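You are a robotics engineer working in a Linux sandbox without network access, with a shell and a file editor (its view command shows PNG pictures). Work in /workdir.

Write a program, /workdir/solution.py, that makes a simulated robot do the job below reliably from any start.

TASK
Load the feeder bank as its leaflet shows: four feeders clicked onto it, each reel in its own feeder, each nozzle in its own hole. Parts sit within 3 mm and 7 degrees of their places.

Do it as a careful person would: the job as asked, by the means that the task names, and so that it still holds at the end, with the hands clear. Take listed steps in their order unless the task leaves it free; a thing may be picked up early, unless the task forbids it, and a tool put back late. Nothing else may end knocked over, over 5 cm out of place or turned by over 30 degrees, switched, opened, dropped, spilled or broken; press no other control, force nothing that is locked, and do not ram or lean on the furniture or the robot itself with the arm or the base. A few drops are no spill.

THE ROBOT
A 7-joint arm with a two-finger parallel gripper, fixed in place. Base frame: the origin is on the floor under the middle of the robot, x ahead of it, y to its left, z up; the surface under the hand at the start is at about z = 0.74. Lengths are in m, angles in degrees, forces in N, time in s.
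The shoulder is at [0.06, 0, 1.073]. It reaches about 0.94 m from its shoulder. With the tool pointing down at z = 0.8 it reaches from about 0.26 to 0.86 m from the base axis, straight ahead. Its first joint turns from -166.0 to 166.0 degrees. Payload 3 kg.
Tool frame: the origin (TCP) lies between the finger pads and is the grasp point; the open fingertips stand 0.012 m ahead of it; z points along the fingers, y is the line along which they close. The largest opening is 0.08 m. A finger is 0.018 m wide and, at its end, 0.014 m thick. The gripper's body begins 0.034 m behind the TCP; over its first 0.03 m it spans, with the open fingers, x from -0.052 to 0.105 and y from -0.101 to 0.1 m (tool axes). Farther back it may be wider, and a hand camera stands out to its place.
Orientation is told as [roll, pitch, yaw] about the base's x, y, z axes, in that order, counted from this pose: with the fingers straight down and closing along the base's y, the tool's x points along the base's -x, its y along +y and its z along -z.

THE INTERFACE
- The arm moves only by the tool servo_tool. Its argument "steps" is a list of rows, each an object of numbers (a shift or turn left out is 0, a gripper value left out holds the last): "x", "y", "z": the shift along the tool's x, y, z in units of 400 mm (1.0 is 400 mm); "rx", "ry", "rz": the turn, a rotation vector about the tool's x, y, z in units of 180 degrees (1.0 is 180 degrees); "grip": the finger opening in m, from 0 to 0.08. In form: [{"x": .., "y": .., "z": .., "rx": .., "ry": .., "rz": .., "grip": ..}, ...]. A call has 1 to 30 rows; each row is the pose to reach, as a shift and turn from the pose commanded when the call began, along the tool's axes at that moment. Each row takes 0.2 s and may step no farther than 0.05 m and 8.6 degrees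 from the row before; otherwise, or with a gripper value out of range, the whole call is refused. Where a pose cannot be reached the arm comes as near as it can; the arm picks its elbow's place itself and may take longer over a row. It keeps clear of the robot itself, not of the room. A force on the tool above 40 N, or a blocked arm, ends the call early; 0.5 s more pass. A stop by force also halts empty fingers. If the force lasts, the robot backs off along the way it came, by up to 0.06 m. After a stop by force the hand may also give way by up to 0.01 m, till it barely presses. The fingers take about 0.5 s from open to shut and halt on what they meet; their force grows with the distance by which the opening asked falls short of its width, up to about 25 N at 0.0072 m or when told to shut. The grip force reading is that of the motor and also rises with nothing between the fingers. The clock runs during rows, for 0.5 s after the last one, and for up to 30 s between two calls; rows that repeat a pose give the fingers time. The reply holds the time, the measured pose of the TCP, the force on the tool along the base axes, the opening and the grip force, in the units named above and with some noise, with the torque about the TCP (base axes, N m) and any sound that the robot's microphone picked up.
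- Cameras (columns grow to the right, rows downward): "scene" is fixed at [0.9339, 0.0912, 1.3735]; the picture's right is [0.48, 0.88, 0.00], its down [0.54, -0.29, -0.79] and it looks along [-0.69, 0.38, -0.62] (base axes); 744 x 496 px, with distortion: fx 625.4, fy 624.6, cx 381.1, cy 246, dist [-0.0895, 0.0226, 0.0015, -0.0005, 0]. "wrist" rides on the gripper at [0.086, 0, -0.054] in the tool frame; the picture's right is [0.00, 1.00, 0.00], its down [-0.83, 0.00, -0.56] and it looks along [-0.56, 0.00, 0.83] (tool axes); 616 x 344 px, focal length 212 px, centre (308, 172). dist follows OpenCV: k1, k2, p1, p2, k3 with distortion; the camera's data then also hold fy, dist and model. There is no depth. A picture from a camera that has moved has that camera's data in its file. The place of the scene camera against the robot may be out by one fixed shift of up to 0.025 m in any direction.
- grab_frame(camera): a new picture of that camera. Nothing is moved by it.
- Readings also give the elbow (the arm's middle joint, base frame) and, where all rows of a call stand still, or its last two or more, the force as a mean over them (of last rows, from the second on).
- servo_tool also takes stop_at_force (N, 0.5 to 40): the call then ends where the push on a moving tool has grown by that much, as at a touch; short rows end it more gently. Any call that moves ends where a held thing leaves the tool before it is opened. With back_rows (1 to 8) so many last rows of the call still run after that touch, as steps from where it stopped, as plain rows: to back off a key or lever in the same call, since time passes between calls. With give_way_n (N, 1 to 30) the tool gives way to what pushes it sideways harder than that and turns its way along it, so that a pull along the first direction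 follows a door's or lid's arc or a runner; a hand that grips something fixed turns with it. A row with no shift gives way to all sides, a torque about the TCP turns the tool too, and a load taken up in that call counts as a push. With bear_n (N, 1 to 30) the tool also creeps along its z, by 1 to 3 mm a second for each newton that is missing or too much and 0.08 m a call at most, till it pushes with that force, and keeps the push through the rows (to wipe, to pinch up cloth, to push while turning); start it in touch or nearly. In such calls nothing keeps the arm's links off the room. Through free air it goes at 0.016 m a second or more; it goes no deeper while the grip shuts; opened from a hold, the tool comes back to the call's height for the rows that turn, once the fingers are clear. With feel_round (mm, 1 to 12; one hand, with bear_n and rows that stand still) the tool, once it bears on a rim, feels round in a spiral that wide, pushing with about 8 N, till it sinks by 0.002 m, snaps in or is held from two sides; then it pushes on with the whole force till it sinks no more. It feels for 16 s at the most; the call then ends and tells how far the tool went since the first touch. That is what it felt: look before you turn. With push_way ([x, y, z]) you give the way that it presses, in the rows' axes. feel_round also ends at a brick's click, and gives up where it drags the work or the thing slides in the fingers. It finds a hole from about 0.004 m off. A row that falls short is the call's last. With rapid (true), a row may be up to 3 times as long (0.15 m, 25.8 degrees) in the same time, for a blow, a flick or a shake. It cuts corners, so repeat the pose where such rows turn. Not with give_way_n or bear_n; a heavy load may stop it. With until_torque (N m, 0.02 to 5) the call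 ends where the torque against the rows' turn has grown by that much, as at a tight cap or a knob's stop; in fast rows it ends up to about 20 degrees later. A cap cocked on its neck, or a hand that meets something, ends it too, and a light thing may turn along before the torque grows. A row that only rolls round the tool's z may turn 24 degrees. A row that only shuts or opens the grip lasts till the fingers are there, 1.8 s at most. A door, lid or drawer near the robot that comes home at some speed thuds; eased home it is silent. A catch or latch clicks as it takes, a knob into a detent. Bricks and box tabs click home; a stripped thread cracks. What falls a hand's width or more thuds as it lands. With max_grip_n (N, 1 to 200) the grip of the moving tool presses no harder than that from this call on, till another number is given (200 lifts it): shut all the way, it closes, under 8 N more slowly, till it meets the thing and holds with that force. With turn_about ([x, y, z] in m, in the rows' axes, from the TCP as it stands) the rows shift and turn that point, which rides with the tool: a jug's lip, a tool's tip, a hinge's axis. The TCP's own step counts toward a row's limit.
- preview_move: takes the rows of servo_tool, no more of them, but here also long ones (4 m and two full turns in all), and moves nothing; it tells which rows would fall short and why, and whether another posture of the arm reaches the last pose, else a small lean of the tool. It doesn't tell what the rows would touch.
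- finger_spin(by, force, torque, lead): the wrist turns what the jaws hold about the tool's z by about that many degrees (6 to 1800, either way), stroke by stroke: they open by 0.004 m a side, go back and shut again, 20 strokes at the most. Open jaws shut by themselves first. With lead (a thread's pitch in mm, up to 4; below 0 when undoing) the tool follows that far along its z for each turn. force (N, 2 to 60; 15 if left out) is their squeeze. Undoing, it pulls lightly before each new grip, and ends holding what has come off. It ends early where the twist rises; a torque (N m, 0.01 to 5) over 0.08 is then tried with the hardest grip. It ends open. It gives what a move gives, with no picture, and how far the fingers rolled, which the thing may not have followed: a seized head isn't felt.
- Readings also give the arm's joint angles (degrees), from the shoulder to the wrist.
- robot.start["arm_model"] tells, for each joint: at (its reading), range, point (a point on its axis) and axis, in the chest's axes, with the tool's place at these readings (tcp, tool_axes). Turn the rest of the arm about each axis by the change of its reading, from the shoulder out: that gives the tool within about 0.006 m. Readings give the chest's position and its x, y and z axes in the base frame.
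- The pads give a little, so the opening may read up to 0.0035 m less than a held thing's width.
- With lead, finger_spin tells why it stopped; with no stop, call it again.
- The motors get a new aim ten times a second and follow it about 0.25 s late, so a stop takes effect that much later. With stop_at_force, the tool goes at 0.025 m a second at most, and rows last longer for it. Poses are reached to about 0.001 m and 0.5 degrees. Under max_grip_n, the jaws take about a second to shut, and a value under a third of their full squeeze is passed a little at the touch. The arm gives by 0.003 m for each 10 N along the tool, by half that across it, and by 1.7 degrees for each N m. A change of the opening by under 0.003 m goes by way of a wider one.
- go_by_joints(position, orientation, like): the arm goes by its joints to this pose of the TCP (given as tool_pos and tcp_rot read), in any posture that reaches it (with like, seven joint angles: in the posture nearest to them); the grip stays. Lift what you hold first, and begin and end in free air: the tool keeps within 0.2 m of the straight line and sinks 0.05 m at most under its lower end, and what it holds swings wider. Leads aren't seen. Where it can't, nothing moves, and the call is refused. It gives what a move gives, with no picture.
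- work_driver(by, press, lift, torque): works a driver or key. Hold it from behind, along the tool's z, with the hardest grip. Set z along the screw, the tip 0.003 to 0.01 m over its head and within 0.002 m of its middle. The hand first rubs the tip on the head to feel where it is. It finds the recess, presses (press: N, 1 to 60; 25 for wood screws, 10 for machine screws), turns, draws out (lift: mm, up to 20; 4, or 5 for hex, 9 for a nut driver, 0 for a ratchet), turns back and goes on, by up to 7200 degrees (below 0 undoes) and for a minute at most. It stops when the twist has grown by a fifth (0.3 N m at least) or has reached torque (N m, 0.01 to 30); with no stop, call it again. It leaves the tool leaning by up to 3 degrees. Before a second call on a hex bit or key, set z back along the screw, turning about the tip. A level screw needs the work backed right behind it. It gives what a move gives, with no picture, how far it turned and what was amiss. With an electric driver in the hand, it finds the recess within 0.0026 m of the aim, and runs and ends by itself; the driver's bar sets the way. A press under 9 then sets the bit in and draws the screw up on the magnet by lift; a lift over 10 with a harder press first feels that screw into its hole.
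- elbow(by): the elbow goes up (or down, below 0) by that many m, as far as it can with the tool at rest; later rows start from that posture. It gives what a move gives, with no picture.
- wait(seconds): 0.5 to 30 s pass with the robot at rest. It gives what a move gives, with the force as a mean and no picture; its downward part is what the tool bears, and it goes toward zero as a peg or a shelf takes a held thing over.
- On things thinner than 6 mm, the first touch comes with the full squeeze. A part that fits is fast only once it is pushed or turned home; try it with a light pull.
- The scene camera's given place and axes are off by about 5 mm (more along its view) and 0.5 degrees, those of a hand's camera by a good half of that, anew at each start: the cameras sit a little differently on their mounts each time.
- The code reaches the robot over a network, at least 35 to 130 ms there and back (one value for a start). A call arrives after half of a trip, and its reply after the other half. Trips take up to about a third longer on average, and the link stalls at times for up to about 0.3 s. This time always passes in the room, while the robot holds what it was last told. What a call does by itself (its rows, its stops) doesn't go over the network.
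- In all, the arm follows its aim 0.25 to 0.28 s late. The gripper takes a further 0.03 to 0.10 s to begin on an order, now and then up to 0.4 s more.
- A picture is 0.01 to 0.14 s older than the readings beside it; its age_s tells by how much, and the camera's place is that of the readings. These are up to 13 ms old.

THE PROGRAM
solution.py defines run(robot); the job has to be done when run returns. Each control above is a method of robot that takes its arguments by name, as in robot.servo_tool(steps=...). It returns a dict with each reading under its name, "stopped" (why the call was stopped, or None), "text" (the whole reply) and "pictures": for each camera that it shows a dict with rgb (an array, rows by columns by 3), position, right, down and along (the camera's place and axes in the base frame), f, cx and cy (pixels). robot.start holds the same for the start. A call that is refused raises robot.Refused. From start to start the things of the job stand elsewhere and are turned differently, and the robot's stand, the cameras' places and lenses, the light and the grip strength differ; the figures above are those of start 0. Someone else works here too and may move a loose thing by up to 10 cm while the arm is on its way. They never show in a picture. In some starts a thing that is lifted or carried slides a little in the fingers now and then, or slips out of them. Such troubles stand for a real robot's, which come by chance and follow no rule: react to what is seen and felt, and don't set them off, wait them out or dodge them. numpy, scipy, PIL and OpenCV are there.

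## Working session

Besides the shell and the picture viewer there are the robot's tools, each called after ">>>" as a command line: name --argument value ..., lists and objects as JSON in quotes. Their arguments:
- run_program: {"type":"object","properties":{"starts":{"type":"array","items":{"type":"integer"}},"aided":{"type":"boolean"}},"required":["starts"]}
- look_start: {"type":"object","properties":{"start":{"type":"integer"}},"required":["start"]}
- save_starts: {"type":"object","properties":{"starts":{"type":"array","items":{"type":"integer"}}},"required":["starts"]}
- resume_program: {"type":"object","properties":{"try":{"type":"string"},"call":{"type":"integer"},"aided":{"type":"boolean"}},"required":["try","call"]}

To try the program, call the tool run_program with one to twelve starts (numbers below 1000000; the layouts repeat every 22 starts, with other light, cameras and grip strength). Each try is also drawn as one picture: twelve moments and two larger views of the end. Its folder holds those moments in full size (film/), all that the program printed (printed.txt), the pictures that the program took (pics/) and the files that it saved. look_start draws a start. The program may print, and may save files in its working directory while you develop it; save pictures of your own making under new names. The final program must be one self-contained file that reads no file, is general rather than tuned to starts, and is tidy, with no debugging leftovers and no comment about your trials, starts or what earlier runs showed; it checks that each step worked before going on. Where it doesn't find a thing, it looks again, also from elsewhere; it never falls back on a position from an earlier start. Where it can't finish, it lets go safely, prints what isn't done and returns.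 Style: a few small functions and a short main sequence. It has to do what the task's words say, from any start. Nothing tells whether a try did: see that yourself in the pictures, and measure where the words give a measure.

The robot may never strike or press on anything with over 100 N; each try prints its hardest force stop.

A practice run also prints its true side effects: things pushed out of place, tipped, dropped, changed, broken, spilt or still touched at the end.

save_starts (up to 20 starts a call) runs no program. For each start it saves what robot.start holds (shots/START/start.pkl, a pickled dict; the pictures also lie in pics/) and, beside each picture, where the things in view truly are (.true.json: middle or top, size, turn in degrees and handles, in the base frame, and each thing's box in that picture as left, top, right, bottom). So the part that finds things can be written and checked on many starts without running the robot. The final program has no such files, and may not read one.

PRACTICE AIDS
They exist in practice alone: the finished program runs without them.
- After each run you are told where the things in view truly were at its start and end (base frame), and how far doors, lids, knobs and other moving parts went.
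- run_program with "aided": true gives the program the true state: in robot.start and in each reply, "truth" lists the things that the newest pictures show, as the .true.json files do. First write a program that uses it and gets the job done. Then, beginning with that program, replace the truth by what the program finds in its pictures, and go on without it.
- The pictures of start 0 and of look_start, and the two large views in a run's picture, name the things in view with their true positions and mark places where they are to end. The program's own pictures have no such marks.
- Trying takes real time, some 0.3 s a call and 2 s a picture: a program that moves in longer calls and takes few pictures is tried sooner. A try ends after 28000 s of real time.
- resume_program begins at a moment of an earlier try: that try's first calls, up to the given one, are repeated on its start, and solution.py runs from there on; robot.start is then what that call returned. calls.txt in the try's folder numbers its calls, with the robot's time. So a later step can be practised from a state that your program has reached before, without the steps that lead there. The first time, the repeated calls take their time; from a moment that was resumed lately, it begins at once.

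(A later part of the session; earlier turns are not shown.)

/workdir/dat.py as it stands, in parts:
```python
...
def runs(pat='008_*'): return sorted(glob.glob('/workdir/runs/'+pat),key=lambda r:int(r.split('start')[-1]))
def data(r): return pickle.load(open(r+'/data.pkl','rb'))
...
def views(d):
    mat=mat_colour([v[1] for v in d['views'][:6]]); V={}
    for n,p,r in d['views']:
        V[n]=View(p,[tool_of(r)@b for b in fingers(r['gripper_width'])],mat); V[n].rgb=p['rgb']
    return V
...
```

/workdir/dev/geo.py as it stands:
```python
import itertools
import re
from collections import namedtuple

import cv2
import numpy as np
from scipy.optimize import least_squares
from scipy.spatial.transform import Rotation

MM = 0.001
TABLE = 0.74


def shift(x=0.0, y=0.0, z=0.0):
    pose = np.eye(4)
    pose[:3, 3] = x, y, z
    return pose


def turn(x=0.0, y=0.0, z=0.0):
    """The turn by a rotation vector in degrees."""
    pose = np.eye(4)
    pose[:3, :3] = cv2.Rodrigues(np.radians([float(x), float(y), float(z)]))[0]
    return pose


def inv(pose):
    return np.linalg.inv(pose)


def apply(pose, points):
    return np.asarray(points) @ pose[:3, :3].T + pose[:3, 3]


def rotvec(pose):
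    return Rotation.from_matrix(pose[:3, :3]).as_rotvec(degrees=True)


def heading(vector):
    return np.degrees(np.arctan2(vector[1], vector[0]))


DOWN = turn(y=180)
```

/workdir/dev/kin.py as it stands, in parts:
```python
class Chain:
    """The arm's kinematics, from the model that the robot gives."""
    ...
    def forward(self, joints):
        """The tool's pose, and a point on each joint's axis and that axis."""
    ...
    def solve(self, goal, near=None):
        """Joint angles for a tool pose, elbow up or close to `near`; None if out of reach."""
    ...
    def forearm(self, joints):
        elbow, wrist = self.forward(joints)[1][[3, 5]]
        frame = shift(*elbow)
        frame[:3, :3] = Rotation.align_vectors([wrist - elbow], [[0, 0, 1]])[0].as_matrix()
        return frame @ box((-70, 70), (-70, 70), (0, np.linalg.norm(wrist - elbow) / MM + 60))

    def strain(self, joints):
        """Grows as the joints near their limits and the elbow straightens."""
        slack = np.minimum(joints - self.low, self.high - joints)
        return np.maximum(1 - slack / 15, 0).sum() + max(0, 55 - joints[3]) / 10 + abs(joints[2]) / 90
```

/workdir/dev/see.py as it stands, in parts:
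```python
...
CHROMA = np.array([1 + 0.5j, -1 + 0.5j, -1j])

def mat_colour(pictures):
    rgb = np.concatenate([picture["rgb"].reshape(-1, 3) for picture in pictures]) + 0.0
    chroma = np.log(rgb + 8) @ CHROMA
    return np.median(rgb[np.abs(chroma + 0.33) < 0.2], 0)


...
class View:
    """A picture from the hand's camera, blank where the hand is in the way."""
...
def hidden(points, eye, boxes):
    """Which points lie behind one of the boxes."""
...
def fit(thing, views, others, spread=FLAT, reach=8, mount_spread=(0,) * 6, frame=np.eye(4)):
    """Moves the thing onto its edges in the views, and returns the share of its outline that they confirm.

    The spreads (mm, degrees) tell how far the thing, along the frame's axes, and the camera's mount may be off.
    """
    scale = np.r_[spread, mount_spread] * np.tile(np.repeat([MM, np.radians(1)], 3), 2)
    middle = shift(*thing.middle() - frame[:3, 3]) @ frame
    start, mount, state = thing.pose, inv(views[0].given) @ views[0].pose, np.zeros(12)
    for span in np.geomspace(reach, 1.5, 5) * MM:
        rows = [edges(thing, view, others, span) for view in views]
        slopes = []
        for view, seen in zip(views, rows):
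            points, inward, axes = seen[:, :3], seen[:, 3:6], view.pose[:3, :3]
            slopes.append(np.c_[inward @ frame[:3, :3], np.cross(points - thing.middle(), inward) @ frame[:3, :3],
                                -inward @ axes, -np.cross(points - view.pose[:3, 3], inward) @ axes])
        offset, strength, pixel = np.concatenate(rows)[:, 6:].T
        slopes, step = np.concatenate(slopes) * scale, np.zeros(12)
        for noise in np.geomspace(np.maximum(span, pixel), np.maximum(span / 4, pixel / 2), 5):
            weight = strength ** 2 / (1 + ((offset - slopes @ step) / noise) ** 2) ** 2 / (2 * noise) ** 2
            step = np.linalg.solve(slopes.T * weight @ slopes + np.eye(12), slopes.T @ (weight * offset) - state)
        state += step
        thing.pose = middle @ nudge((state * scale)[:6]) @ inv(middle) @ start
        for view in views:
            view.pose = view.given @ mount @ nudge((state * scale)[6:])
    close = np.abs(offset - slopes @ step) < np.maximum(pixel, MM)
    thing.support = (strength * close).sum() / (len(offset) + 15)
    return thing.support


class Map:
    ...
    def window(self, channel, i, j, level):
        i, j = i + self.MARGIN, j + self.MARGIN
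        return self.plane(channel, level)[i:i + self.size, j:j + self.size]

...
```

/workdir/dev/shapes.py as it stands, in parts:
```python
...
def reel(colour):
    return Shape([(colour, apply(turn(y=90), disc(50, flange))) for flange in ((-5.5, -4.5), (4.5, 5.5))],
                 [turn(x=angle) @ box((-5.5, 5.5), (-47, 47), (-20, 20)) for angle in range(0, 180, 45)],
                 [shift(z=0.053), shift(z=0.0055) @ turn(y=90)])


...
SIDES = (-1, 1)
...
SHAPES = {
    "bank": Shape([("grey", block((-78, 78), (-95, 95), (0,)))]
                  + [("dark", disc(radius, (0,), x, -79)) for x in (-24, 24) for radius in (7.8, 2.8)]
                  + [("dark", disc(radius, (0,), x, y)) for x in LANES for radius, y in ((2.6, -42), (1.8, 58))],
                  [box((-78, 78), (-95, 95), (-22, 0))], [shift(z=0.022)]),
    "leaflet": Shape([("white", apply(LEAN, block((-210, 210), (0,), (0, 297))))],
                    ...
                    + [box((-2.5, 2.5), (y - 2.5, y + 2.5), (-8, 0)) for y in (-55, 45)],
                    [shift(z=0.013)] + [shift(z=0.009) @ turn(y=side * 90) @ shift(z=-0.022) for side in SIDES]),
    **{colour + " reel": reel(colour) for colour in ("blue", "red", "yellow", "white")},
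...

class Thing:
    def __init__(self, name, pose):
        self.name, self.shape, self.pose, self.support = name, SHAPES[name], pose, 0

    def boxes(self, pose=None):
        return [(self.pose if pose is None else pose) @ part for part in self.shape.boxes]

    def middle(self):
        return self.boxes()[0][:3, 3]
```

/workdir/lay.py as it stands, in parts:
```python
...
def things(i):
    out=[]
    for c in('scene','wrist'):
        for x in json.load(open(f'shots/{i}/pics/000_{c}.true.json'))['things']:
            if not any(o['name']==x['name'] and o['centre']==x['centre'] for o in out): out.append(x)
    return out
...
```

View /workdir/v/a.png

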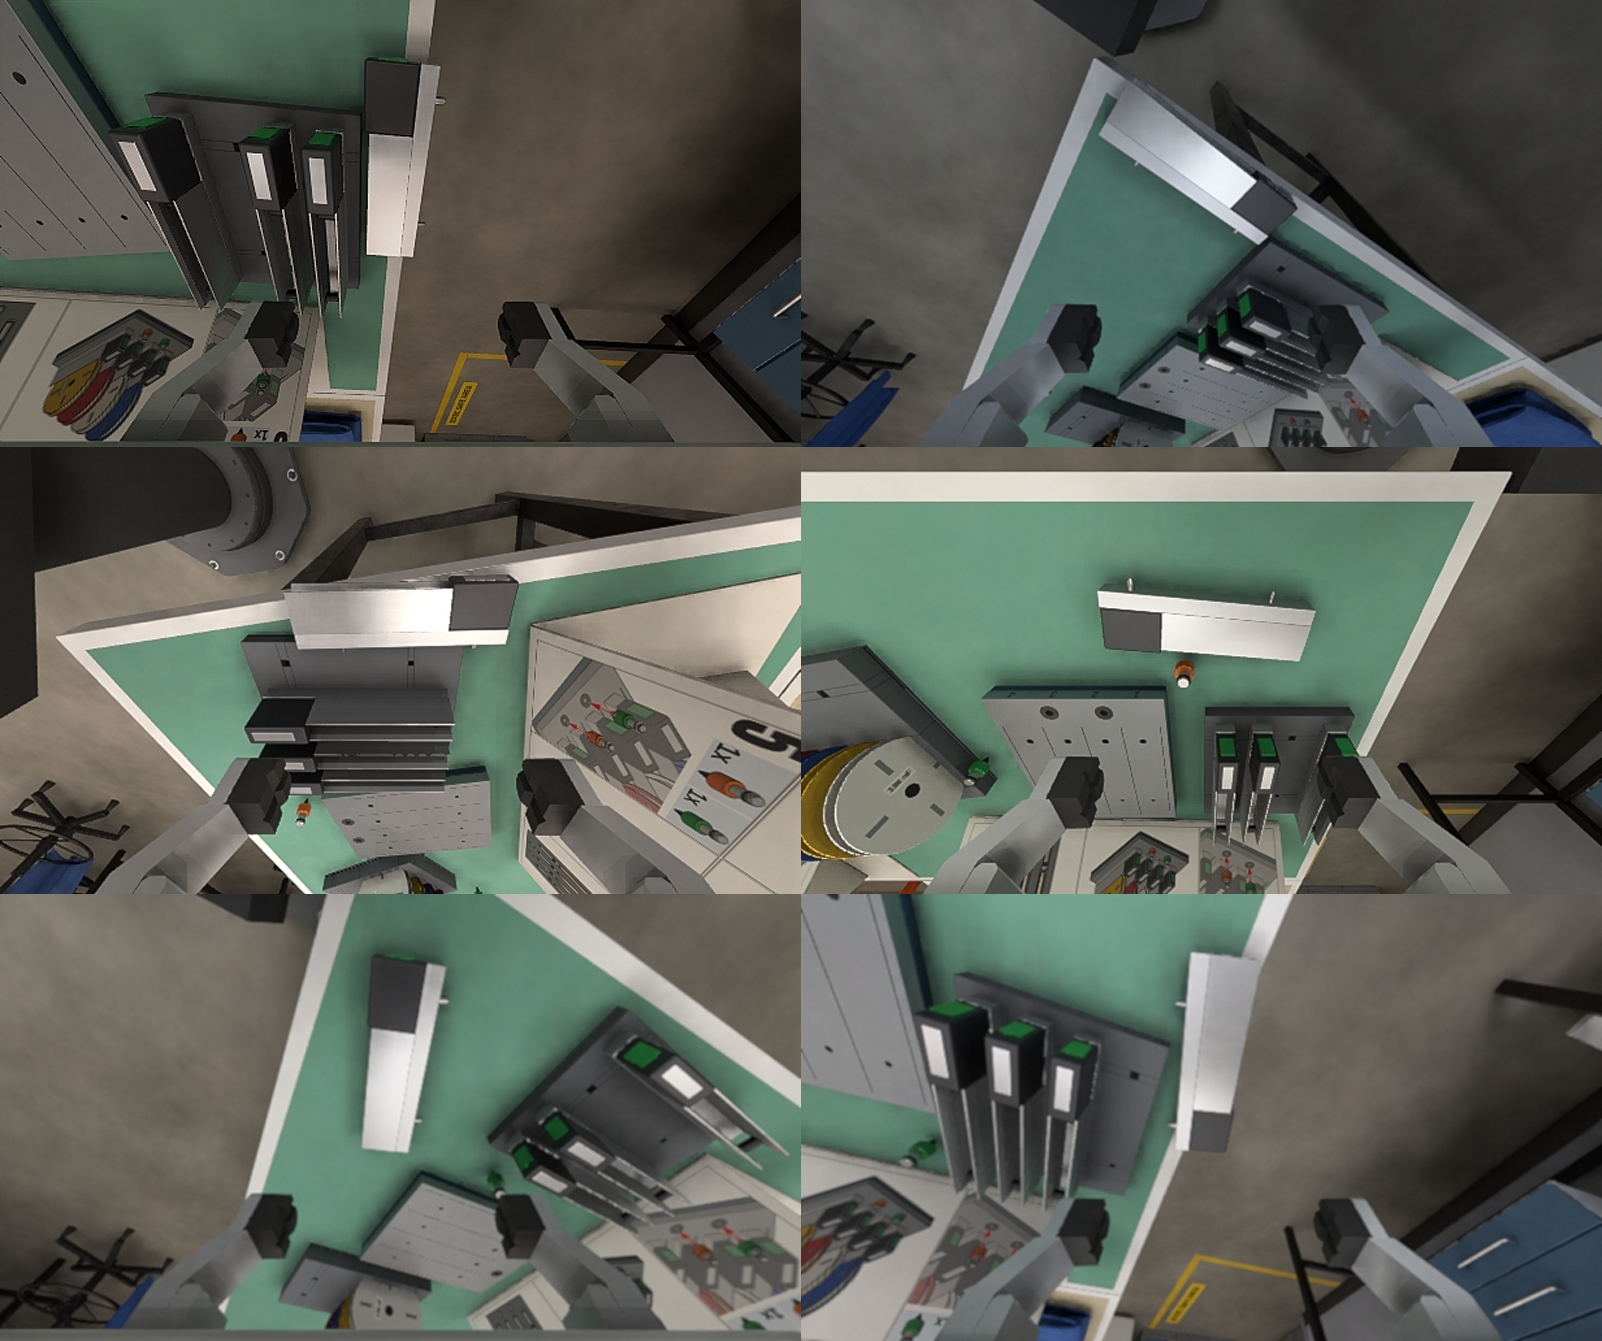

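```bash
cd /workdir; python3 - <<'EOF'
import re
s=open('dev/shapes.py').read()
s=s.replace('''class Thing:
    def __init__(self, name, pose):
        self.name, self.shape, self.pose, self.support = name, SHAPES[name], pose, 0
''','''PLACES = ([("feeder", shift(x * MM, 0.013)) for x in (-18, 18, -54, 54)]
          + [(colour + " reel", shift(x * MM, 0.033, 0.062))
             for colour, x in (("white", -18), ("blue", -54), ("yellow", 54), ("red", 18))]
          + [(colour + " nozzle", shift(x * MM, -0.079, -0.010)) for colour, x in (("green", -24), ("orange", 24))])


class Thing:
    def __init__(self, name, pose):
        self.name, self.kind, self.shape, self.pose = name, name.split()[-1], SHAPES[name], pose
        self.support = self.in_view = 0
''')
s=s.replace("[shift(z=0.013)] + [shift(z=0.009) @ turn(y=side * 90) @ shift(z=-0.022) for side in SIDES]),",
 "[shift(z=0.076) @ turn(x=-90) @ shift(z=-0.022)]\n                    + [shift(z=0.009) @ turn(y=side * 90) @ shift(z=-0.022) for side in SIDES]),")
s=s.replace("[shift(z=0.053), shift(z=0.0055) @ turn(y=90)]","[shift(z=0.051), shift(z=0.0055) @ turn(y=90)]")
open('dev/shapes.py','w').write(s)
s=open('dev/see.py').read()
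s=s.replace("    thing.support = (strength * close).sum() / (len(offset) + 15)\n","    thing.support, thing.in_view = (strength * close).sum() / (len(offset) + 15), len(offset)\n")
s=s.replace('''def mat_colour(pictures):
    rgb = np.concatenate([picture["rgb"].reshape(-1, 3) for picture in pictures]) + 0.0
    chroma = np.log(rgb + 8) @ CHROMA
    return np.median(rgb[np.abs(chroma + 0.33) < 0.2], 0)
''','''def mat_colour(rgb):
    """The colour of the green mat in this light; None if little of it shows."""
    green = np.abs(np.log(rgb + 8.0) @ CHROMA + 0.33) < 0.2
    return np.median(rgb[green], 0) if green.mean() > 0.03 else None
''')
open('dev/see.py','w').write(s)
s=open('dat.py').read()
s=s.replace("mat=mat_colour([v[1] for v in d['views'][:6]])","mat=mat_colour(d['views'][1][1]['rgb'])")
open('dat.py','w').write(s)
EOF
cat > t6.py <<'EOF'
from dat import *
for r in runs():
    d=data(r); o=[]
    for v in [d['start']['pictures']['wrist']]+[v[1] for v in d['views'][:6]]:
        g=(np.abs(np.log(v['rgb']+8.)@CHROMA+.33)<.2).mean(); m=mat_colour(v['rgb']); o.append('%.2f %s'%(g,None if m is None else m.astype(int)))
    print(r[-2:],*o,sep='|')
EOF
python3 t6.py; cat runs/012_start0/log.txt | cut -c1-220 | head -70
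```

```text
22|0.17 [109 150 125]|0.21 [108 149 124]|0.24 [118 163 135]|0.16 [106 148 122]|0.14 [ 96 132 109]|0.21 [101 140 116]|0.18 [ 99 139 115]
23|0.24 [ 77 111  96]|0.19 [ 77 111  96]|0.26 [ 76 110  95]|0.14 [64 93 81]|0.13 [65 92 80]|0.21 [ 82 119 103]|0.20 [ 81 117 102]
24|0.18 [ 91 128 110]|0.18 [ 90 126 109]|0.22 [106 148 128]|0.16 [ 98 138 118]|0.15 [101 142 122]|0.22 [ 98 138 119]|0.19 [ 98 138 118]
27|0.18 [ 77 116 105]|0.18 [ 75 113 102]|0.22 [ 71 107  97]|0.16 [ 78 116 106]|0.13 [ 74 108  99]|0.18 [ 68 101  92]|0.15 [ 73 109  99]
29|0.27 [ 79 111  93]|0.34 [ 83 116  98]|0.30 [ 86 120 101]|0.16 [ 82 115  97]|0.17 [ 88 123 104]|0.22 [ 79 111  93]|0.31 [ 89 124 104]
30|0.16 [ 95 128 106]|0.18 [ 79 108  88]|0.21 [ 87 118  97]|0.16 [ 86 116  95]|0.15 [ 87 117  97]|0.19 [ 84 114  94]|0.16 [ 82 112  92]
31|0.19 [102 140 118]|0.20 [110 149 126]|0.21 [114 155 131]|0.14 [110 150 125]|0.16 [106 145 121]|0.20 [112 152 128]|0.18 [101 139 116]
33|0.16 [ 91 127 105]|0.16 [ 85 119  98]|0.20 [100 140 116]|0.16 [ 92 129 106]|0.13 [ 85 120  99]|0.16 [ 96 134 112]|0.14 [ 88 124 103]
38|0.16 [ 92 128 105]|0.17 [102 141 117]|0.21 [ 89 125 104]|0.16 [ 85 119  98]|0.12 [ 86 120  98]|0.17 [ 86 121 100]|0.14 [ 94 133 109]
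40|0.11 [105 146 128]|0.41 [100 143 124]|0.29 [ 98 140 121]|0.13 [101 143 125]|0.17 [ 84 120 104]|0.25 [ 98 139 120]|0.34 [ 87 124 107]
42|0.09 [107 145 125]|0.19 [117 160 136]|0.23 [102 141 120]|0.16 [ 99 138 116]|0.16 [ 92 127 107]|0.22 [102 140 119]|0.19 [102 141 119]
43|0.16 [ 95 137 125]|0.15 [ 97 139 126]|0.21 [ 94 135 122]|0.16 [ 92 134 121]|0.12 [ 89 128 116]|0.17 [ 87 126 114]|0.13 [ 96 138 126]
above t6.4 z0.8141 F[-0.2, -0.9, 0.4] w0.0197 err [  0.3  -0.7 -19.1] [-0.1 -0.   0.2] stop= []
enter t7.2 z0.8084 F[-0.2, 0.3, -0.3] w0.0197 err [  0.2  -0.8 -13.4] [-0.1 -0.   0.2] stop= []
down t8.1 z0.7953 F[0.8, -0.7, -0.2] w0.0197 err [ 0.4 -0.8 -0.3] [-0.1 -0.   0.2] stop= []
shut t9.7 z0.7956 F[0.2, 1.3, 0.4] w0.0179 err [ 0.2  0.2 -0.6] [-0.1 -0.   0.2] stop= []
lift t12.2 z0.8744 F[-0.5, 0.2, -1.4] w0.0179 err [ 0.3 -1.7  0.6] [0.4 0.1 0.2] stop= []
over t15.3 z0.8164 F[-0.3, 0.2, -1.9] w0.0179 err [ -0.3  -0.6 -12.4] [ 0.2 -0.2  0.2] stop= []
feel t18.3 z0.8045 F[0.2, 0.6, 0.3] w0.0179 err [-0.4 -0.4 -0.5] [-0.2 -0.2 -0. ] stop=stopped in row 10: it sank and bears again, or is  ['heard: snap']
pull t19.4 z0.8093 F[-0.2, -2.1, -0.9] w0.0179 err [-0.4 -0.5 -5.3] [-0.1 -0.2  0.1] stop= ['heard: pop']
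open t20.4 z0.8084 F[0.6, 0.3, -0.4] w0.0207 err [-0.6 -0.4 -4.4] [-0.1 -0.2  0.1] stop= []
away t21.8 z0.8829 F[-0.1, 0.0, -1.1] w0.0207 stop= []
   truth [0.419, 0.52, 0.782] 0.0 1 [0.754, 0.81]
above t26.9 z0.8141 F[-0.6, -0.1, 0.0] w0.0207 err [  0.1  -0.2 -19.1] [-0.  0. -0.] stop= []
enter t27.7 z0.8079 F[0.3, -0.6, -0.5] w0.0207 err [  0.1  -0.3 -12.9] [-0.  0. -0.] stop= []
down t28.6 z0.7947 F[-0.5, -0.6, 0.2] w0.0207 err [-0.3 -0.6  0.3] [-0.  0. -0.] stop= []
shut t29.8 z0.7947 F[0.0, 0.5, 1.3] w0.0179 err [ 0.1 -0.3  0.3] [-0.   0.  -0.1] stop= []
lift t32.5 z0.874 F[0.7, 0.6, -2.7] w0.0179 err [-0.3 -1.5  1. ] [-0.  0. -0.] stop= []
over t35.5 z0.8162 F[0.3, 0.1, -2.6] w0.0179 err [ -0.5  -0.4 -12.2] [-0.2 -0.   0.2] stop= []
feel t38.0 z0.8035 F[-0.9, -0.5, 0.2] w0.0179 err [-0.6 -0.1  0.5] [-0.1  0.1  0.2] stop=stopped in row 10: it sank and bears again, or is  ['heard: snap']
pull t39.3 z0.8049 F[-0.9, 0.0, -1.4] w0.0179 err [-0.8 -0.6 -0.9] [-0.1 -0.   0.2] stop=stopped in row 3: the force on the tool changed by ['heard: pop']
open t40.3 z0.8036 F[-0.9, 0.2, -0.3] w0.0209 err [-0.6 -0.3  0.4] [-0.1 -0.   0.2] stop= []
away t41.9 z0.8837 F[-0.7, 0.5, -0.2] w0.0209 stop= []
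   truth [0.383, 0.52, 0.782] 0.0 1 [0.754, 0.81]
above t47.0 z0.8138 F[0.8, 0.0, 0.0] w0.0209 err [ -0.6   0.1 -18.8] [-0.1  0.1 -0.3] stop= []
enter t47.8 z0.8083 F[0.0, -0.2, 0.1] w0.0209 err [ -0.8  -0.3 -13.3] [-0.1  0.1 -0.3] stop= []
down t48.7 z0.7952 F[-0.3, -0.1, 0.1] w0.0209 err [-0.9 -0.6 -0.2] [-0.1  0.1 -0.3] stop= []
shut t49.9 z0.7951 F[0.8, 0.8, 0.0] w0.0178 err [-0.  -0.2 -0.1] [-0.1  0.1  0.2] stop= []
lift t52.5 z0.8756 F[-0.3, -0.6, -1.8] w0.0178 err [ 0.8  0.8 -0.6] [-0.1 -0.   0.2] stop= []
over t55.3 z0.816 F[-0.1, -0.2, -1.7] w0.0178 err [ -0.3   0.1 -12. ] [ 0.  -0.1  0.2] stop= []
feel t58.1 z0.8043 F[0.1, 1.3, -0.7] w0.0178 err [-0.8 -0.1 -0.3] [0.  0.  0.1] stop=stopped in row 10: it sank and bears again, or is  ['heard: snap']
pull t59.4 z0.8044 F[1.0, 0.2, -2.9] w0.0178 err [-0.8 -0.1 -0.4] [0.  0.  0.1] stop=stopped in row 3: the force on the tool changed by []
open t60.6 z0.8044 F[-0.5, -0.7, 0.0] w0.0208 err [-0.8 -0.1 -0.4] [0.  0.  0.1] stop= []
away t62.0 z0.8838 F[0.3, 0.5, -0.9] w0.0208 stop= []
   truth [0.347, 0.52, 0.781] 0.0 0 [0.754, 0.808]
above t67.0 z0.8133 F[-0.3, 0.1, -0.2] w0.0208 err [ -0.2  -0.1 -18.3] [ 0.1 -0.1 -0.1] stop= []
enter t67.8 z0.8076 F[0.0, 0.1, 0.8] w0.0208 err [ -0.2  -0.3 -12.6] [ 0.1 -0.  -0.1] stop= []
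down t68.7 z0.795 F[-0.5, 0.3, 1.3] w0.0208 err [-0.1 -0.3  0. ] [ 0.1 -0.  -0.1] stop= []
shut t69.9 z0.7952 F[-0.6, -0.3, 1.7] w0.0179 err [-0.1 -0.1 -0.2] [ 0.1 -0.  -0.1] stop= []
lift t72.5 z0.8753 F[0.1, -0.1, -2.4] w0.0179 err [ 0.8 -0.3 -0.3] [-0.1  0.2 -0.1] stop= []
over t75.3 z0.8162 F[-0.5, -0.5, -2.0] w0.0179 err [ -0.3  -0.5 -12.2] [-0.2 -0.1 -0.1] stop= []
feel t77.7 z0.8042 F[-0.1, 0.2, 0.0] w0.0179 err [-0.8  0.  -0.2] [-0.4  0.  -0.1] stop=stopped in row 9: it sank and bears again, or is h ['heard: snap']
pull t78.9 z0.8043 F[0.3, 0.5, -3.2] w0.0179 err [-0.8  0.  -0.3] [-0.4  0.  -0.1] stop=stopped in row 2: the force on the tool changed by []
open t79.9 z0.8044 F[0.0, 0.4, -0.5] w0.0211 err [-0.9 -0.1 -0.4] [-0.4  0.  -0.1] stop= ['heard: pop']
away t81.3 z0.8841 F[-0.4, -0.6, -0.7] w0.0211 stop= []
   truth [0.311, 0.52, 0.781] 0.0 0 [0.754, 0.808]
rdown t87.6 z0.8322 F[0.3, -0.3, -0.4] w0.0211 err [-0.6  0.1  0.8] [0.1 0.1 0.1] stop= []
shut t88.8 z0.8322 F[0.2, 0.1, 0.0] w0.0109 err [-1.3  0.4  0.8] [0.2 0.2 0.1] stop= []
lift t91.0 z0.9634 F[0.4, -0.6, 0.7] w0.0109 stop= []
over t93.5 z0.9037 F[0.4, 0.4, -0.4] w0.0109 err [  0.1   0.2 -51.7] [-0.1  0.1 -0.1] stop= []
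set t98.7 z0.8632 F[0.1, -0.3, -0.1] w0.0109 err [ -0.3  -0.3 -11.2] [-0.1  0.1 -0.1] stop=stopped in row 23: the force on the tool changed b ['heard: snap']
   truth [0.347, 0.542, 0.824] 0.0 1 [0.773, 0.875]
open t100.0 z0.8632 F[-0.4, 0.1, 0.0] w0.02 err [ -0.3  -0.3 -11.2] [-0.1  0.1 -0.1] stop= []
   truth [0.347, 0.54, 0.824] 0.0 4 [0.771, 0.877]
rdown t107.8 z0.8312 F[-0.2, 0.0, 0.9] w0.02 err [-0.5  0.3  1.8] [-0.   0.  -0.2] stop= []
shut t109.0 z0.8312 F[0.8, 0.5, 0.8] w0.0109 err [-0.3  0.6  1.8] [-0.   0.  -0.2] stop= []
lift t111.0 z0.9632 F[0.0, -0.8, -1.0] w0.0109 stop= []
over t114.3 z0.9043 F[0.4, 0.1, 0.5] w0.0109 err [  0.   -0.1 -52.3] [ 0.1 -0.1 -0.2] stop= []
set t119.7 z0.8623 F[0.3, -1.0, 0.7] w0.0109 err [  0.6   0.5 -10.3] [0.1 0.  0.3] stop=stopped in row 24: the force on the tool changed b []
   truth [0.311, 0.542, 0.824] 0.0 1 [0.773, 0.875]
open t120.9 z0.8623 F[-0.1, 0.3, 0.0] w0.0197 err [  0.6   0.5 -10.3] [0.1 0.  0.3] stop= []
   truth [0.311, 0.54, 0.824] 0.0 4 [0.771, 0.877]
rdown t128.3 z0.8327 F[0.8, 0.3, -0.2] w0.0197 err [ 0.6 -0.   0.3] [ 0.1  0.1 -0. ] stop= []
shut t129.5 z0.8326 F[-0.2, 0.5, 0.2] w0.0111 err [0.7 0.1 0.4] [ 0.   0.1 -0. ] stop= []
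lift t131.5 z0.9649 F[-0.1, -0.3, -0.4] w0.0111 stop= []
over t134.0 z0.9043 F[0.9, 0.0, 0.1] w0.0111 err [  0.3  -0.5 -52.3] [-0.2 -0.1 -0.2] stop= []
set t139.2 z0.8645 F[-0.2, 0.0, 0.8] w0.0111 err [  0.2   0.4 -12.5] [0.  0.  0.1] stop=stopped in row 23: the force on the tool changed b []
   truth [0.419, 0.544, 0.825] 0.0 1 [0.774, 0.876]
open t140.4 z0.8645 F[0.2, 0.7, -0.8] w0.0196 err [  0.2   0.4 -12.5] [0.  0.  0.1] stop= []
   truth [0.418, 0.539, 0.825] 0.0 6 [0.77, 0.88]
rdown t148.4 z0.8306 F[0.1, -0.2, -0.6] w0.0196 err [0.6 0.2 2.4] [-0.4 -0.1 -0.1] stop= []
shut t149.6 z0.8312 F[0.9, 0.1, -0.2] w0.0109 err [ 0.5 -0.2  1.8] [-0.3 -0.1 -0.1] stop= []
```

```bash
cd /workdir; cat > dev/boxes.py <<'EOF'


def box(x, y, z):
    """A box between the given limits (mm), as a pose whose axes are as long as its half sides."""
    limits = np.array([x, y, z], float) * MM
    return shift(*limits.mean(1)) @ np.diag([*np.ptp(limits, axis=1) / 2, 1])


def gaps(these, those, exact=30):
    """How far (mm) each of these boxes stays from the nearest of those; only a lower bound beyond `exact`."""
    a, b = np.array(these)[:, None, :3], np.array(those)[None, :, :3]
    apart = (np.abs(a[..., 3] - b[..., 3]) - np.abs(a[..., :3]).sum(-1) - np.abs(b[..., :3]).sum(-1)).max(-1)
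    i, j = np.nonzero(apart < exact * MM)
    a, b = a[i, 0].swapaxes(1, 2), b[0, j].swapaxes(1, 2)
    sides = np.concatenate([a[:, :3], b[:, :3]], 1)
    axes = np.concatenate([sides, np.cross(a[:, :3, None], b[:, None, :3]).reshape(-1, 9, 3)], 1)
    axes /= np.linalg.norm(axes, axis=2, keepdims=True) + 1e-15
    spans = np.abs(axes @ sides.swapaxes(1, 2)).sum(2)
    apart[i, j] = np.where(spans > 1e-4, np.abs(axes @ (b - a)[:, 3, :, None])[..., 0] - spans, -1).max(1)
    return apart.min(1) / MM


TABLE_TOP = shift(z=TABLE) @ box((-1500, 1500), (-1500, 1500), (-500, 0))
HAND = [box((-24, 24), (-101, 101), (-65, -34)), box((-32, 32), (-105, 105), (-150, -65)),
        box((-52, -24), (-19, 19), (-80, -34)), box((66, 106), (-17, 17), (-80, -35)),
        box((24, 80), (-8, 8), (-105, -58)), box((-55, 55), (-60, 60), (-200, -100)),
        box((-70, 70), (-70, 70), (-290, -170))]


def fingers(opening):
    half = opening / MM / 2
    return [box((-9, 9), (side * half, side * (half + thick)), length)
            for side in (-1, 1) for thick, length in ((14, (-8, 12)), (19, (-18, -8)), (27, (-34, -18)))]
EOF
cat > dev/arm.py <<'EOF'


class Trouble(Exception):
    """A step did not work out."""


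class Arm:
    """Moves the tool and keeps track of what it holds."""

    GIVE = np.array([0.15, 0.15, 0.3]) * MM

    def __init__(self, robot):
        self.robot, self.chain, self.sounds = robot, Chain(robot.start), []
        self.held = self.grasp = None
        self.note(robot.start)

    def note(self, reply):
        self.pose = shift(*reply["tool_pos"])
        self.pose[:3, :3] = Rotation.from_euler("xyz", reply["tcp_rot"], degrees=True).as_matrix()
        self.pose = self.pose @ DOWN
        self.opening, self.force = reply["gripper_width"], np.array(reply["force"])
        self.joints, self.stopped = np.array(reply["joint angles"]), reply["stopped"]
        self.sounds += re.findall(r"\b(?:snap|click|pop)\b", " ".join(re.findall("heard.*", reply["text"])))
        if self.held:
            self.held.pose = self.pose @ inv(self.grasp.pose)
            if abs(self.opening - self.grasp.width) > 4 * MM or "left the tool" in (self.stopped or ""):
                lost, self.held = self.held, None
                raise Trouble(f"the {lost.name} is not between the fingers")

    def bulk(self):
        """The boxes that ride with the tool, in its frame."""
        return HAND + fingers(self.opening) + (self.held.boxes(inv(self.grasp.pose)) if self.held else [])

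    def jump(self, goal, joints=None):
        """Goes to a pose by the joints, which lands more exactly than a straight line does."""
        joints = self.chain.solve(goal, self.joints) if joints is None else joints
        if joints is None:
            raise Trouble("a pose is out of reach")
        angles = Rotation.from_matrix((goal @ DOWN)[:3, :3]).as_euler("xyz", degrees=True)
        self.note(self.robot.go_by_joints(position=goal[:3, 3].tolist(), orientation=angles.tolist(),
                                          like=joints.tolist()))
        if self.stopped:
            raise Trouble("the arm was stopped on its way")

    def creep(self, goal, step=0.005):
        """Goes straight to a pose in short exact steps, and tells whether nothing was in the way."""
        way = (goal - self.pose)[:3, 3]
        for left in np.linspace(1, 0, int(np.linalg.norm(way) / step + 0.9) + 1)[1:]:
            self.jump(shift(*-way * left) @ goal)
            if np.linalg.norm(self.force) > 6:
                return False
        return True

    def slide(self, way, step=0.005, **options):
        """Shifts the tool smoothly along a way given in the base's axes, and tells whether it ran to its end."""
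        count = min(29, int(np.linalg.norm(way) / step)) + 1
        row = np.array(way) @ self.pose[:3, :3] / 0.4 / count
        self.note(self.robot.servo_tool(steps=[dict(zip("xyz", (row * k).tolist())) for k in range(1, count + 1)],
                                        **options))
        return not self.stopped

    def press(self, force, radius):
        """Bears down, feeling round for the hole if it lands on a rim."""
        self.note(self.robot.servo_tool(steps=[{}] * 10, bear_n=force, feel_round=radius,
                                        push_way=(-self.pose[2, :3]).tolist()))

    def ease(self, load):
        """Takes all strain off the arm but a downward load (N)."""
        axes = self.pose[:3, :3]
        self.slide(axes @ (self.GIVE * ((self.force - [0, 0, load]) @ axes)))

    def grip(self, opening):
        self.note(self.robot.servo_tool(steps=[{"grip": float(min(opening, 0.08))}] * 2))

    def raised(self, pose, height, near):
        """The pose lifted to a height, drawn in as far as the reach demands, and its joint angles."""
        for inward in np.arange(0, 0.15, 0.02):
            lifted = shift(*-inward * pose[:2, 3], max(height - pose[2, 3], 0)) @ pose
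            joints = self.chain.solve(lifted, near)
            if joints is not None:
                return lifted, joints
        raise Trouble("the hand cannot be raised")

    def clears(self, start, end, obstacles):
        """Whether the swing between two postures keeps well clear of the obstacles."""
        riding = self.bulk()
        for joints in np.linspace(start, end, int(np.abs(end - start).max() / 2) + 2):
            pose = self.chain.forward(joints)[0]
            if gaps([pose @ part for part in riding] + [self.chain.forearm(joints)], obstacles).min() < 25:
                return False
        return True

    def travel(self, goal, obstacles):
        """Goes up as far as the obstacles demand, across, and down to a pose in free air."""
        posture = self.chain.solve(goal)
        for height in np.arange(0.84, 1.25, 0.03):
            (top, start), (over, end) = self.raised(self.pose, height, self.joints), self.raised(goal, height, posture)
            if self.clears(start, end, obstacles + [TABLE_TOP]):
                self.creep(top, 0.06)
                for joints in np.linspace(start, end, int(np.abs(end - start).max() / 45) + 2)[1:]:
                    self.jump(self.chain.forward(joints)[0], joints)
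                if self.creep(goal, 0.04):
                    return
                break
        raise Trouble("the way is blocked")
EOF
cat > dev/scene.py <<'EOF'


STOCK = {"bank": 1, "leaflet": 1, "feeder stand": 1, "reel stand": 1, **Counter(name for name, _ in PLACES)}
SURE = {"bank": 0.45, "leaflet": 0.3, "stand": 0.42, "feeder": 0.36, "reel": 0.3, "nozzle": 0.4}
SLOTS = {"feeder": ("feeder stand", shift()), "reel": ("reel stand", shift(y=0.031, z=0.03))}
RING = [(0.52, -25, 0), (0.52, 0, 0), (0.52, 25, 0), (0.74, 18, 180), (0.74, 0, 180), (0.74, -18, 180)]
UNSEEN = shift(z=TABLE) @ box((-1500, 1500), (-1500, 1500), (0, 280))
LENS = np.array([0.086, 0, -0.054])


def overhead(radius, bearing, yaw=0):
    return turn(z=bearing) @ shift(radius, 0, TABLE + 0.33) @ turn(z=yaw) @ DOWN


class Scene:
    """The things on the table, as the hand's camera has shown them."""

    def __init__(self, arm):
        self.arm, self.things, self.views = arm, [], []
        self.bank = self.map = self.mount = self.mat = None

    def named(self, name):
        return [thing for thing in self.things if thing.name == name]

    def bulk(self, *but):
        return [part for thing in self.things if thing not in but for part in thing.boxes()]

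    def snap(self):
        picture = self.arm.robot.grab_frame(camera="wrist")["pictures"]["wrist"]
        if self.mat is None:
            self.mat = mat_colour(picture["rgb"])
        view = View(picture, [self.arm.pose @ part for part in fingers(self.arm.opening)],
                    MAT * 150 if self.mat is None else self.mat)
        if self.mount is not None:
            view.pose = view.given @ self.mount
        return view

    def look_from(self, poses, obstacles):
        """Views from those of the poses that the hand can get to."""
        for pose in poses:
            if self.arm.chain.solve(pose) is not None and gaps([pose @ part for part in HAND], obstacles).min() > 30:
                self.arm.travel(pose, obstacles)
                yield self.snap()

    def sweep(self):
        """Looks along the table, outward from the hand's bearing, until the bank shows."""
        bearing, shape = heading(self.arm.pose[:3, 3]), SHAPES["bank"]
        poses = [overhead(radius, bearing + offset) for radius in (0.58, 0.74) for offset in (0, -35, 35, -70, 70)]
        for view in self.look_from(poses, [UNSEEN]):
            for guess in Map([view], self.arm.pose[:2, 3], 0.33).guesses(shape, shape.rests[0], 3, []):
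                bank = Thing("bank", guess)
                if fit(bank, [view], [], (20, 20, 10, 0.5, 0.5, 15)) > SURE["bank"]:
                    return Thing("bank", level(bank.pose, shape.rests[0]))
        raise Trouble("the bank is not to be seen")

    def calibrate(self):
        """Works out from close views of the bank how the camera sits on the hand."""
        poses = []
        for yaw, pitch in ((180, 0), (90, 30), (-90, 30), (0, 30)):
            attitude = turn(z=heading(self.bank.middle()) + yaw) @ turn(y=pitch) @ DOWN
            poses.append(shift(*self.bank.pose[:3, 3]) @ attitude @ shift(*[0.085, 0, -0.235] - LENS))
        self.views += itertools.islice(self.look_from(poses, self.bulk() + [shift(z=-0.13) @ UNSEEN]), 3)
        for reach in (10, 3):
            fit(self.bank, self.views, [], FLAT, reach, (5, 5, 8, 0.5, 0.5, 0.5))
        self.mount = inv(self.views[0].given) @ self.views[0].pose
        self.map = Map(self.views, self.bank.pose[:2, 3], 0.46)

    def slots(self, name):
        """The poses in which the bank and the stands would hold a part."""
        poses = [self.bank.pose @ place for part, place in PLACES if part == name]
        stand, place = SLOTS.get(name.split()[-1], (None, None))
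        return poses + [holder.pose @ turn(z=yaw) @ shift(x * MM) @ place
                        for holder in self.named(stand) for yaw in (0, 180) for x in (-51, -17, 17, 51)]

    def accept(self, name, poses, spread, stale):
        """Takes in the best of these poses that the views bear out."""
        candidates = [Thing(name, pose) for pose in poses]
        for thing in candidates:
            fit(thing, self.views, self.bulk() + stale, spread)
        for thing in sorted(candidates, key=lambda thing: -thing.support):
            free = gaps(thing.boxes()[:1], self.bulk() + [TABLE_TOP])[0] > -SUNK.get(thing.kind, 4)
            if free and thing.support > SURE[thing.kind] and len(self.named(name)) < STOCK[name]:
                self.things.append(thing)

    def find(self, name, before):
        """Looks for the things of one name: in the slots, where they were, then anywhere."""
        shape = SHAPES[name]
        stale = [part for thing in before if thing.name != name and not self.named(thing.name) for part in thing.boxes()]
        self.accept(name, self.slots(name) + [thing.pose for thing in before if thing.name == name], FLAT, stale)
        for height in (0, 0.022) if name in dict(PLACES) else (0,):
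            if len(self.named(name)) < STOCK[name]:
                guesses = [pose for rest in shape.rests
                           for pose in self.map.guesses(shape, shift(z=height) @ rest, shape.tries, self.bulk())]
                self.accept(name, guesses, FREE if name in dict(PLACES) else FLAT, stale)

    def missing(self):
        return [name for name, count in STOCK.items() if len(self.named(name)) < count]

    def survey(self):
        """Finds all things afresh, and looks again from elsewhere while any is missing."""
        self.arm.grip(0.08)
        self.bank = self.bank or self.sweep()
        before, self.things, self.views = self.things or [self.bank], [], []
        for twist in (0, 70, -70):
            poses = [overhead(radius, heading(self.bank.middle()) + offset, yaw + twist) for radius, offset, yaw in RING]
            self.views += self.look_from(poses, [UNSEEN])
            self.map = Map(self.views, self.bank.pose[:2, 3], 0.46)
            for name in self.missing():
                self.find(name, before)
                self.bank = (self.named("bank") or [self.bank])[0]
                if self.mount is None and self.named("bank") and self.named("leaflet"):
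                    self.calibrate()
            if not self.missing():
                return

    def confirm(self, thing, view, slack=0.005):
        """Fits a thing anew in a close view, which has to show it about where it was thought to be."""
        seen = Thing(thing.name, thing.pose)
        fit(seen, [view], self.bulk(thing), (3, 3, 0.3, 0.1, 0.1, 3), 5)
        if seen.in_view < 12:
            return thing.pose
        if seen.support < 0.6 * SURE[thing.kind] or np.linalg.norm(seen.middle() - thing.middle()) > slack:
            raise Trouble(f"the {thing.name} is not where it should be")
        return seen.pose

    def free_spots(self, thing):
        """The roomiest points on the mat within easy reach, each with a cost."""
        mat = (self.map.window("mat", 0, 0, 0) > 0.5).astype("u1")
        room = cv2.distanceTransform(mat, cv2.DIST_L2, 5) * Map.CELL / MM
        cells = np.argwhere(room[::10, ::10] > 25) * 10
        points = self.map.corner + np.c_[cells, 0 * cells[:, 0]] * Map.CELL
        apart = gaps([shift(*point) @ box((-1, 1), (-1, 1), (0, 150)) for point in points], self.bulk(thing), 200)
        costs = 60 / np.clip(np.minimum(apart, room[tuple(cells.T)]), 1, 120) + 60 / np.clip(apart, 1, 200)
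        costs += 30 * (np.hypot(*points.T[:2]) - 0.58) ** 2
        spots = []
        for k in np.argsort(costs):
            if all(np.linalg.norm(points[k] - other) > 0.05 for _, other in spots):
                spots.append((costs[k], points[k]))
        return spots[:8]
EOF
cat > dev/plan.py <<'EOF'


Grasp = namedtuple("Grasp", "pose width cost")
Move = namedtuple("Move", "cost thing grasp goal")
BACK = 0.06
HOVER = 0.05
FLIPS = (90, -90)


def across(y, z, lean, flip):
    """The tool's pose where it grips across a thing's x axis, at y and z (mm)."""
    return shift(0, y * MM, z * MM) @ turn(x=lean) @ turn(z=flip) @ DOWN


def dip(lean):
    """How far (mm) a leaning fingertip reaches below the TCP."""
    return 12 * np.cos(np.radians(lean)) + 9 * np.sin(np.radians(abs(lean)))


def usable(name, grasps):
    return [grasp for grasp in grasps
            if gaps([grasp.pose @ part for part in HAND + fingers(grasp.width + 3 * MM)], SHAPES[name].boxes).min() > 0.3]


GRASPS = {
    "feeder": usable("feeder", [
        Grasp(across(y, z, lean, flip), 0.018, abs(y + 5) / 30 + abs(lean) / 30 + abs(z - 40) / 15 + (flip < 0) / 3)
        for y, z, lean, flip in itertools.product((-45, -25, -5, 15), (44, 40), (-30, -15, 0, 15, 30, 45), FLIPS)] + [
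        Grasp(shift(z=0.0225) @ turn(y=90 * side) @ across(y, dip(lean) + lift - 9, lean, flip), 0.045,
              abs(y + 36) / 30 + abs(lean - 15) / 60 + lift / 4)
        for side, y, lean, lift, flip
        in itertools.product(SIDES, (-67, -36, -15, 10, 35, 62), (-15, 0, 15, 30), (1.5, 6, 10), FLIPS)]),
    "reel": [Grasp(turn(x=lean) @ across(0, 41, 0, flip), 0.011, abs(lean) / 30)
             for lean in range(-45, 46, 15) for flip in FLIPS],
    "nozzle": [Grasp(turn(z=spin) @ across(-lean / 7, 19.5 + dip(lean), lean, flip), 0.008, lean / 25)
               for spin in range(0, 360, 15) for lean, flip in [(0, 90), *itertools.product((20, 40, 55), FLIPS)]],
}


def play(hand, width, others):
    """The room (m) that each open finger can leave to the thing while it keeps about as much to the others."""
    room = 0
    for trial in (1, 2, 4, 7):
        if gaps([hand @ part for part in fingers(width + (4 * trial - 3.5) * MM)], others).min() < 0:
            break
        room = trial * MM
    return room


def effort(chain, pose, grasp, others):
    """How awkward it is to hold a thing at this pose; endless where the hand does not fit or cannot reach."""
    hand = pose @ grasp.pose
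    tips = gaps([hand @ part for part in fingers(grasp.width)], [TABLE_TOP]).min()
    body = tips > 0.3 and gaps([hand @ shift(z=-back) @ part for back in (0, BACK) for part in HAND],
                               others + [TABLE_TOP]).min()
    room = body > 3 and play(hand, grasp.width, others)
    joints = chain.solve(hand) if room else None
    if joints is None or gaps([chain.forearm(joints)], others + [TABLE_TOP])[0] < 10:
        return np.inf
    return MM / room + 10 / min(body, 30) - 0.47 + chain.strain(joints)


def plan(scene, thing, goals, limit=12):
    """The cheapest move of a thing to one of the goals, which are (cost, pose); None if none is under the limit."""
    chain, others, best = scene.arm.chain, scene.bulk(thing), None
    picks = [(grasp.cost + effort(chain, thing.pose, grasp, others), grasp) for grasp in GRASPS[thing.kind]]
    for pick_cost, grasp in sorted(picks, key=lambda entry: entry[0]):
        pick_cost += hidden(thing.boxes()[-1][None, :3, 3], apply(thing.pose @ grasp.pose, LENS - [0, 0, BACK]), others)[0]
        for goal_cost, goal in sorted(goals, key=lambda entry: entry[0]):
            if pick_cost + goal_cost < limit:
                cost = pick_cost + goal_cost + effort(chain, goal, grasp, others)
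                if cost < limit:
                    best, limit = Move(cost, thing, grasp, goal), cost - 0.1
    return best


def seats(scene, thing, place):
    """The poses in which a part fills its place; a reel is to keep its face and its turn where it can."""
    goal = scene.bank.pose @ place
    if thing.kind == "nozzle":
        return [(0, goal @ turn(z=spin)) for spin in range(0, 360, 15)]
    if thing.kind == "reel":
        facing = goal @ turn(z=180 * (thing.pose[:3, 0] @ goal[:3, 0] < 0))
        return [(flip / 60 + abs(roll) / 5, facing @ turn(z=flip) @ turn(x=roll))
                for flip in (0, 180) for roll in (0, -15, 15, -30, 30)]
    return [(0, goal)]


def stopovers(scene, thing, rest, onward):
    """Poses on free mat in which a part can wait, costed by how well it can be taken on to the onward goals."""
    chain, others = scene.arm.chain, scene.bulk(thing)
    grasps = [grasp for grasp in GRASPS[thing.kind]
              if gaps([shift(z=TABLE) @ rest @ grasp.pose @ part for part in HAND], [TABLE_TOP]).min() > 10]
    costs = [(grasp.cost + effort(chain, onward[0][1], grasp, others), grasp) for grasp in grasps]
    best = [entry for entry in sorted(costs, key=lambda entry: entry[0]) if entry[0] < np.inf][:3]
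    goals = []
    for (spot_cost, spot), yaw in itertools.product(scene.free_spots(thing), range(0, 360, 30)):
        pose = shift(*spot) @ turn(z=yaw) @ rest
        if gaps(thing.boxes(pose), others).min() > 20:
            goals.append((spot_cost + min((effort(chain, pose, grasp, others) + cost - best[0][0] for cost, grasp in best),
                                          default=0), pose))
    return goals
EOF
python3 - <<'EOF'
s=open('dev/geo.py').read()
s=s.replace("from collections import namedtuple","from collections import Counter, namedtuple")
s=s.replace("DOWN = turn(y=180)",'''def level(pose, rest):
    """The pose set flat on the table, resting in a given way."""
    return shift(*pose[:2, 3], TABLE) @ turn(z=heading(pose[:3, 0])) @ rest


DOWN = turn(y=180)''')
open('dev/geo.py','w').write(s)
EOF
```

```text
(no output)
```

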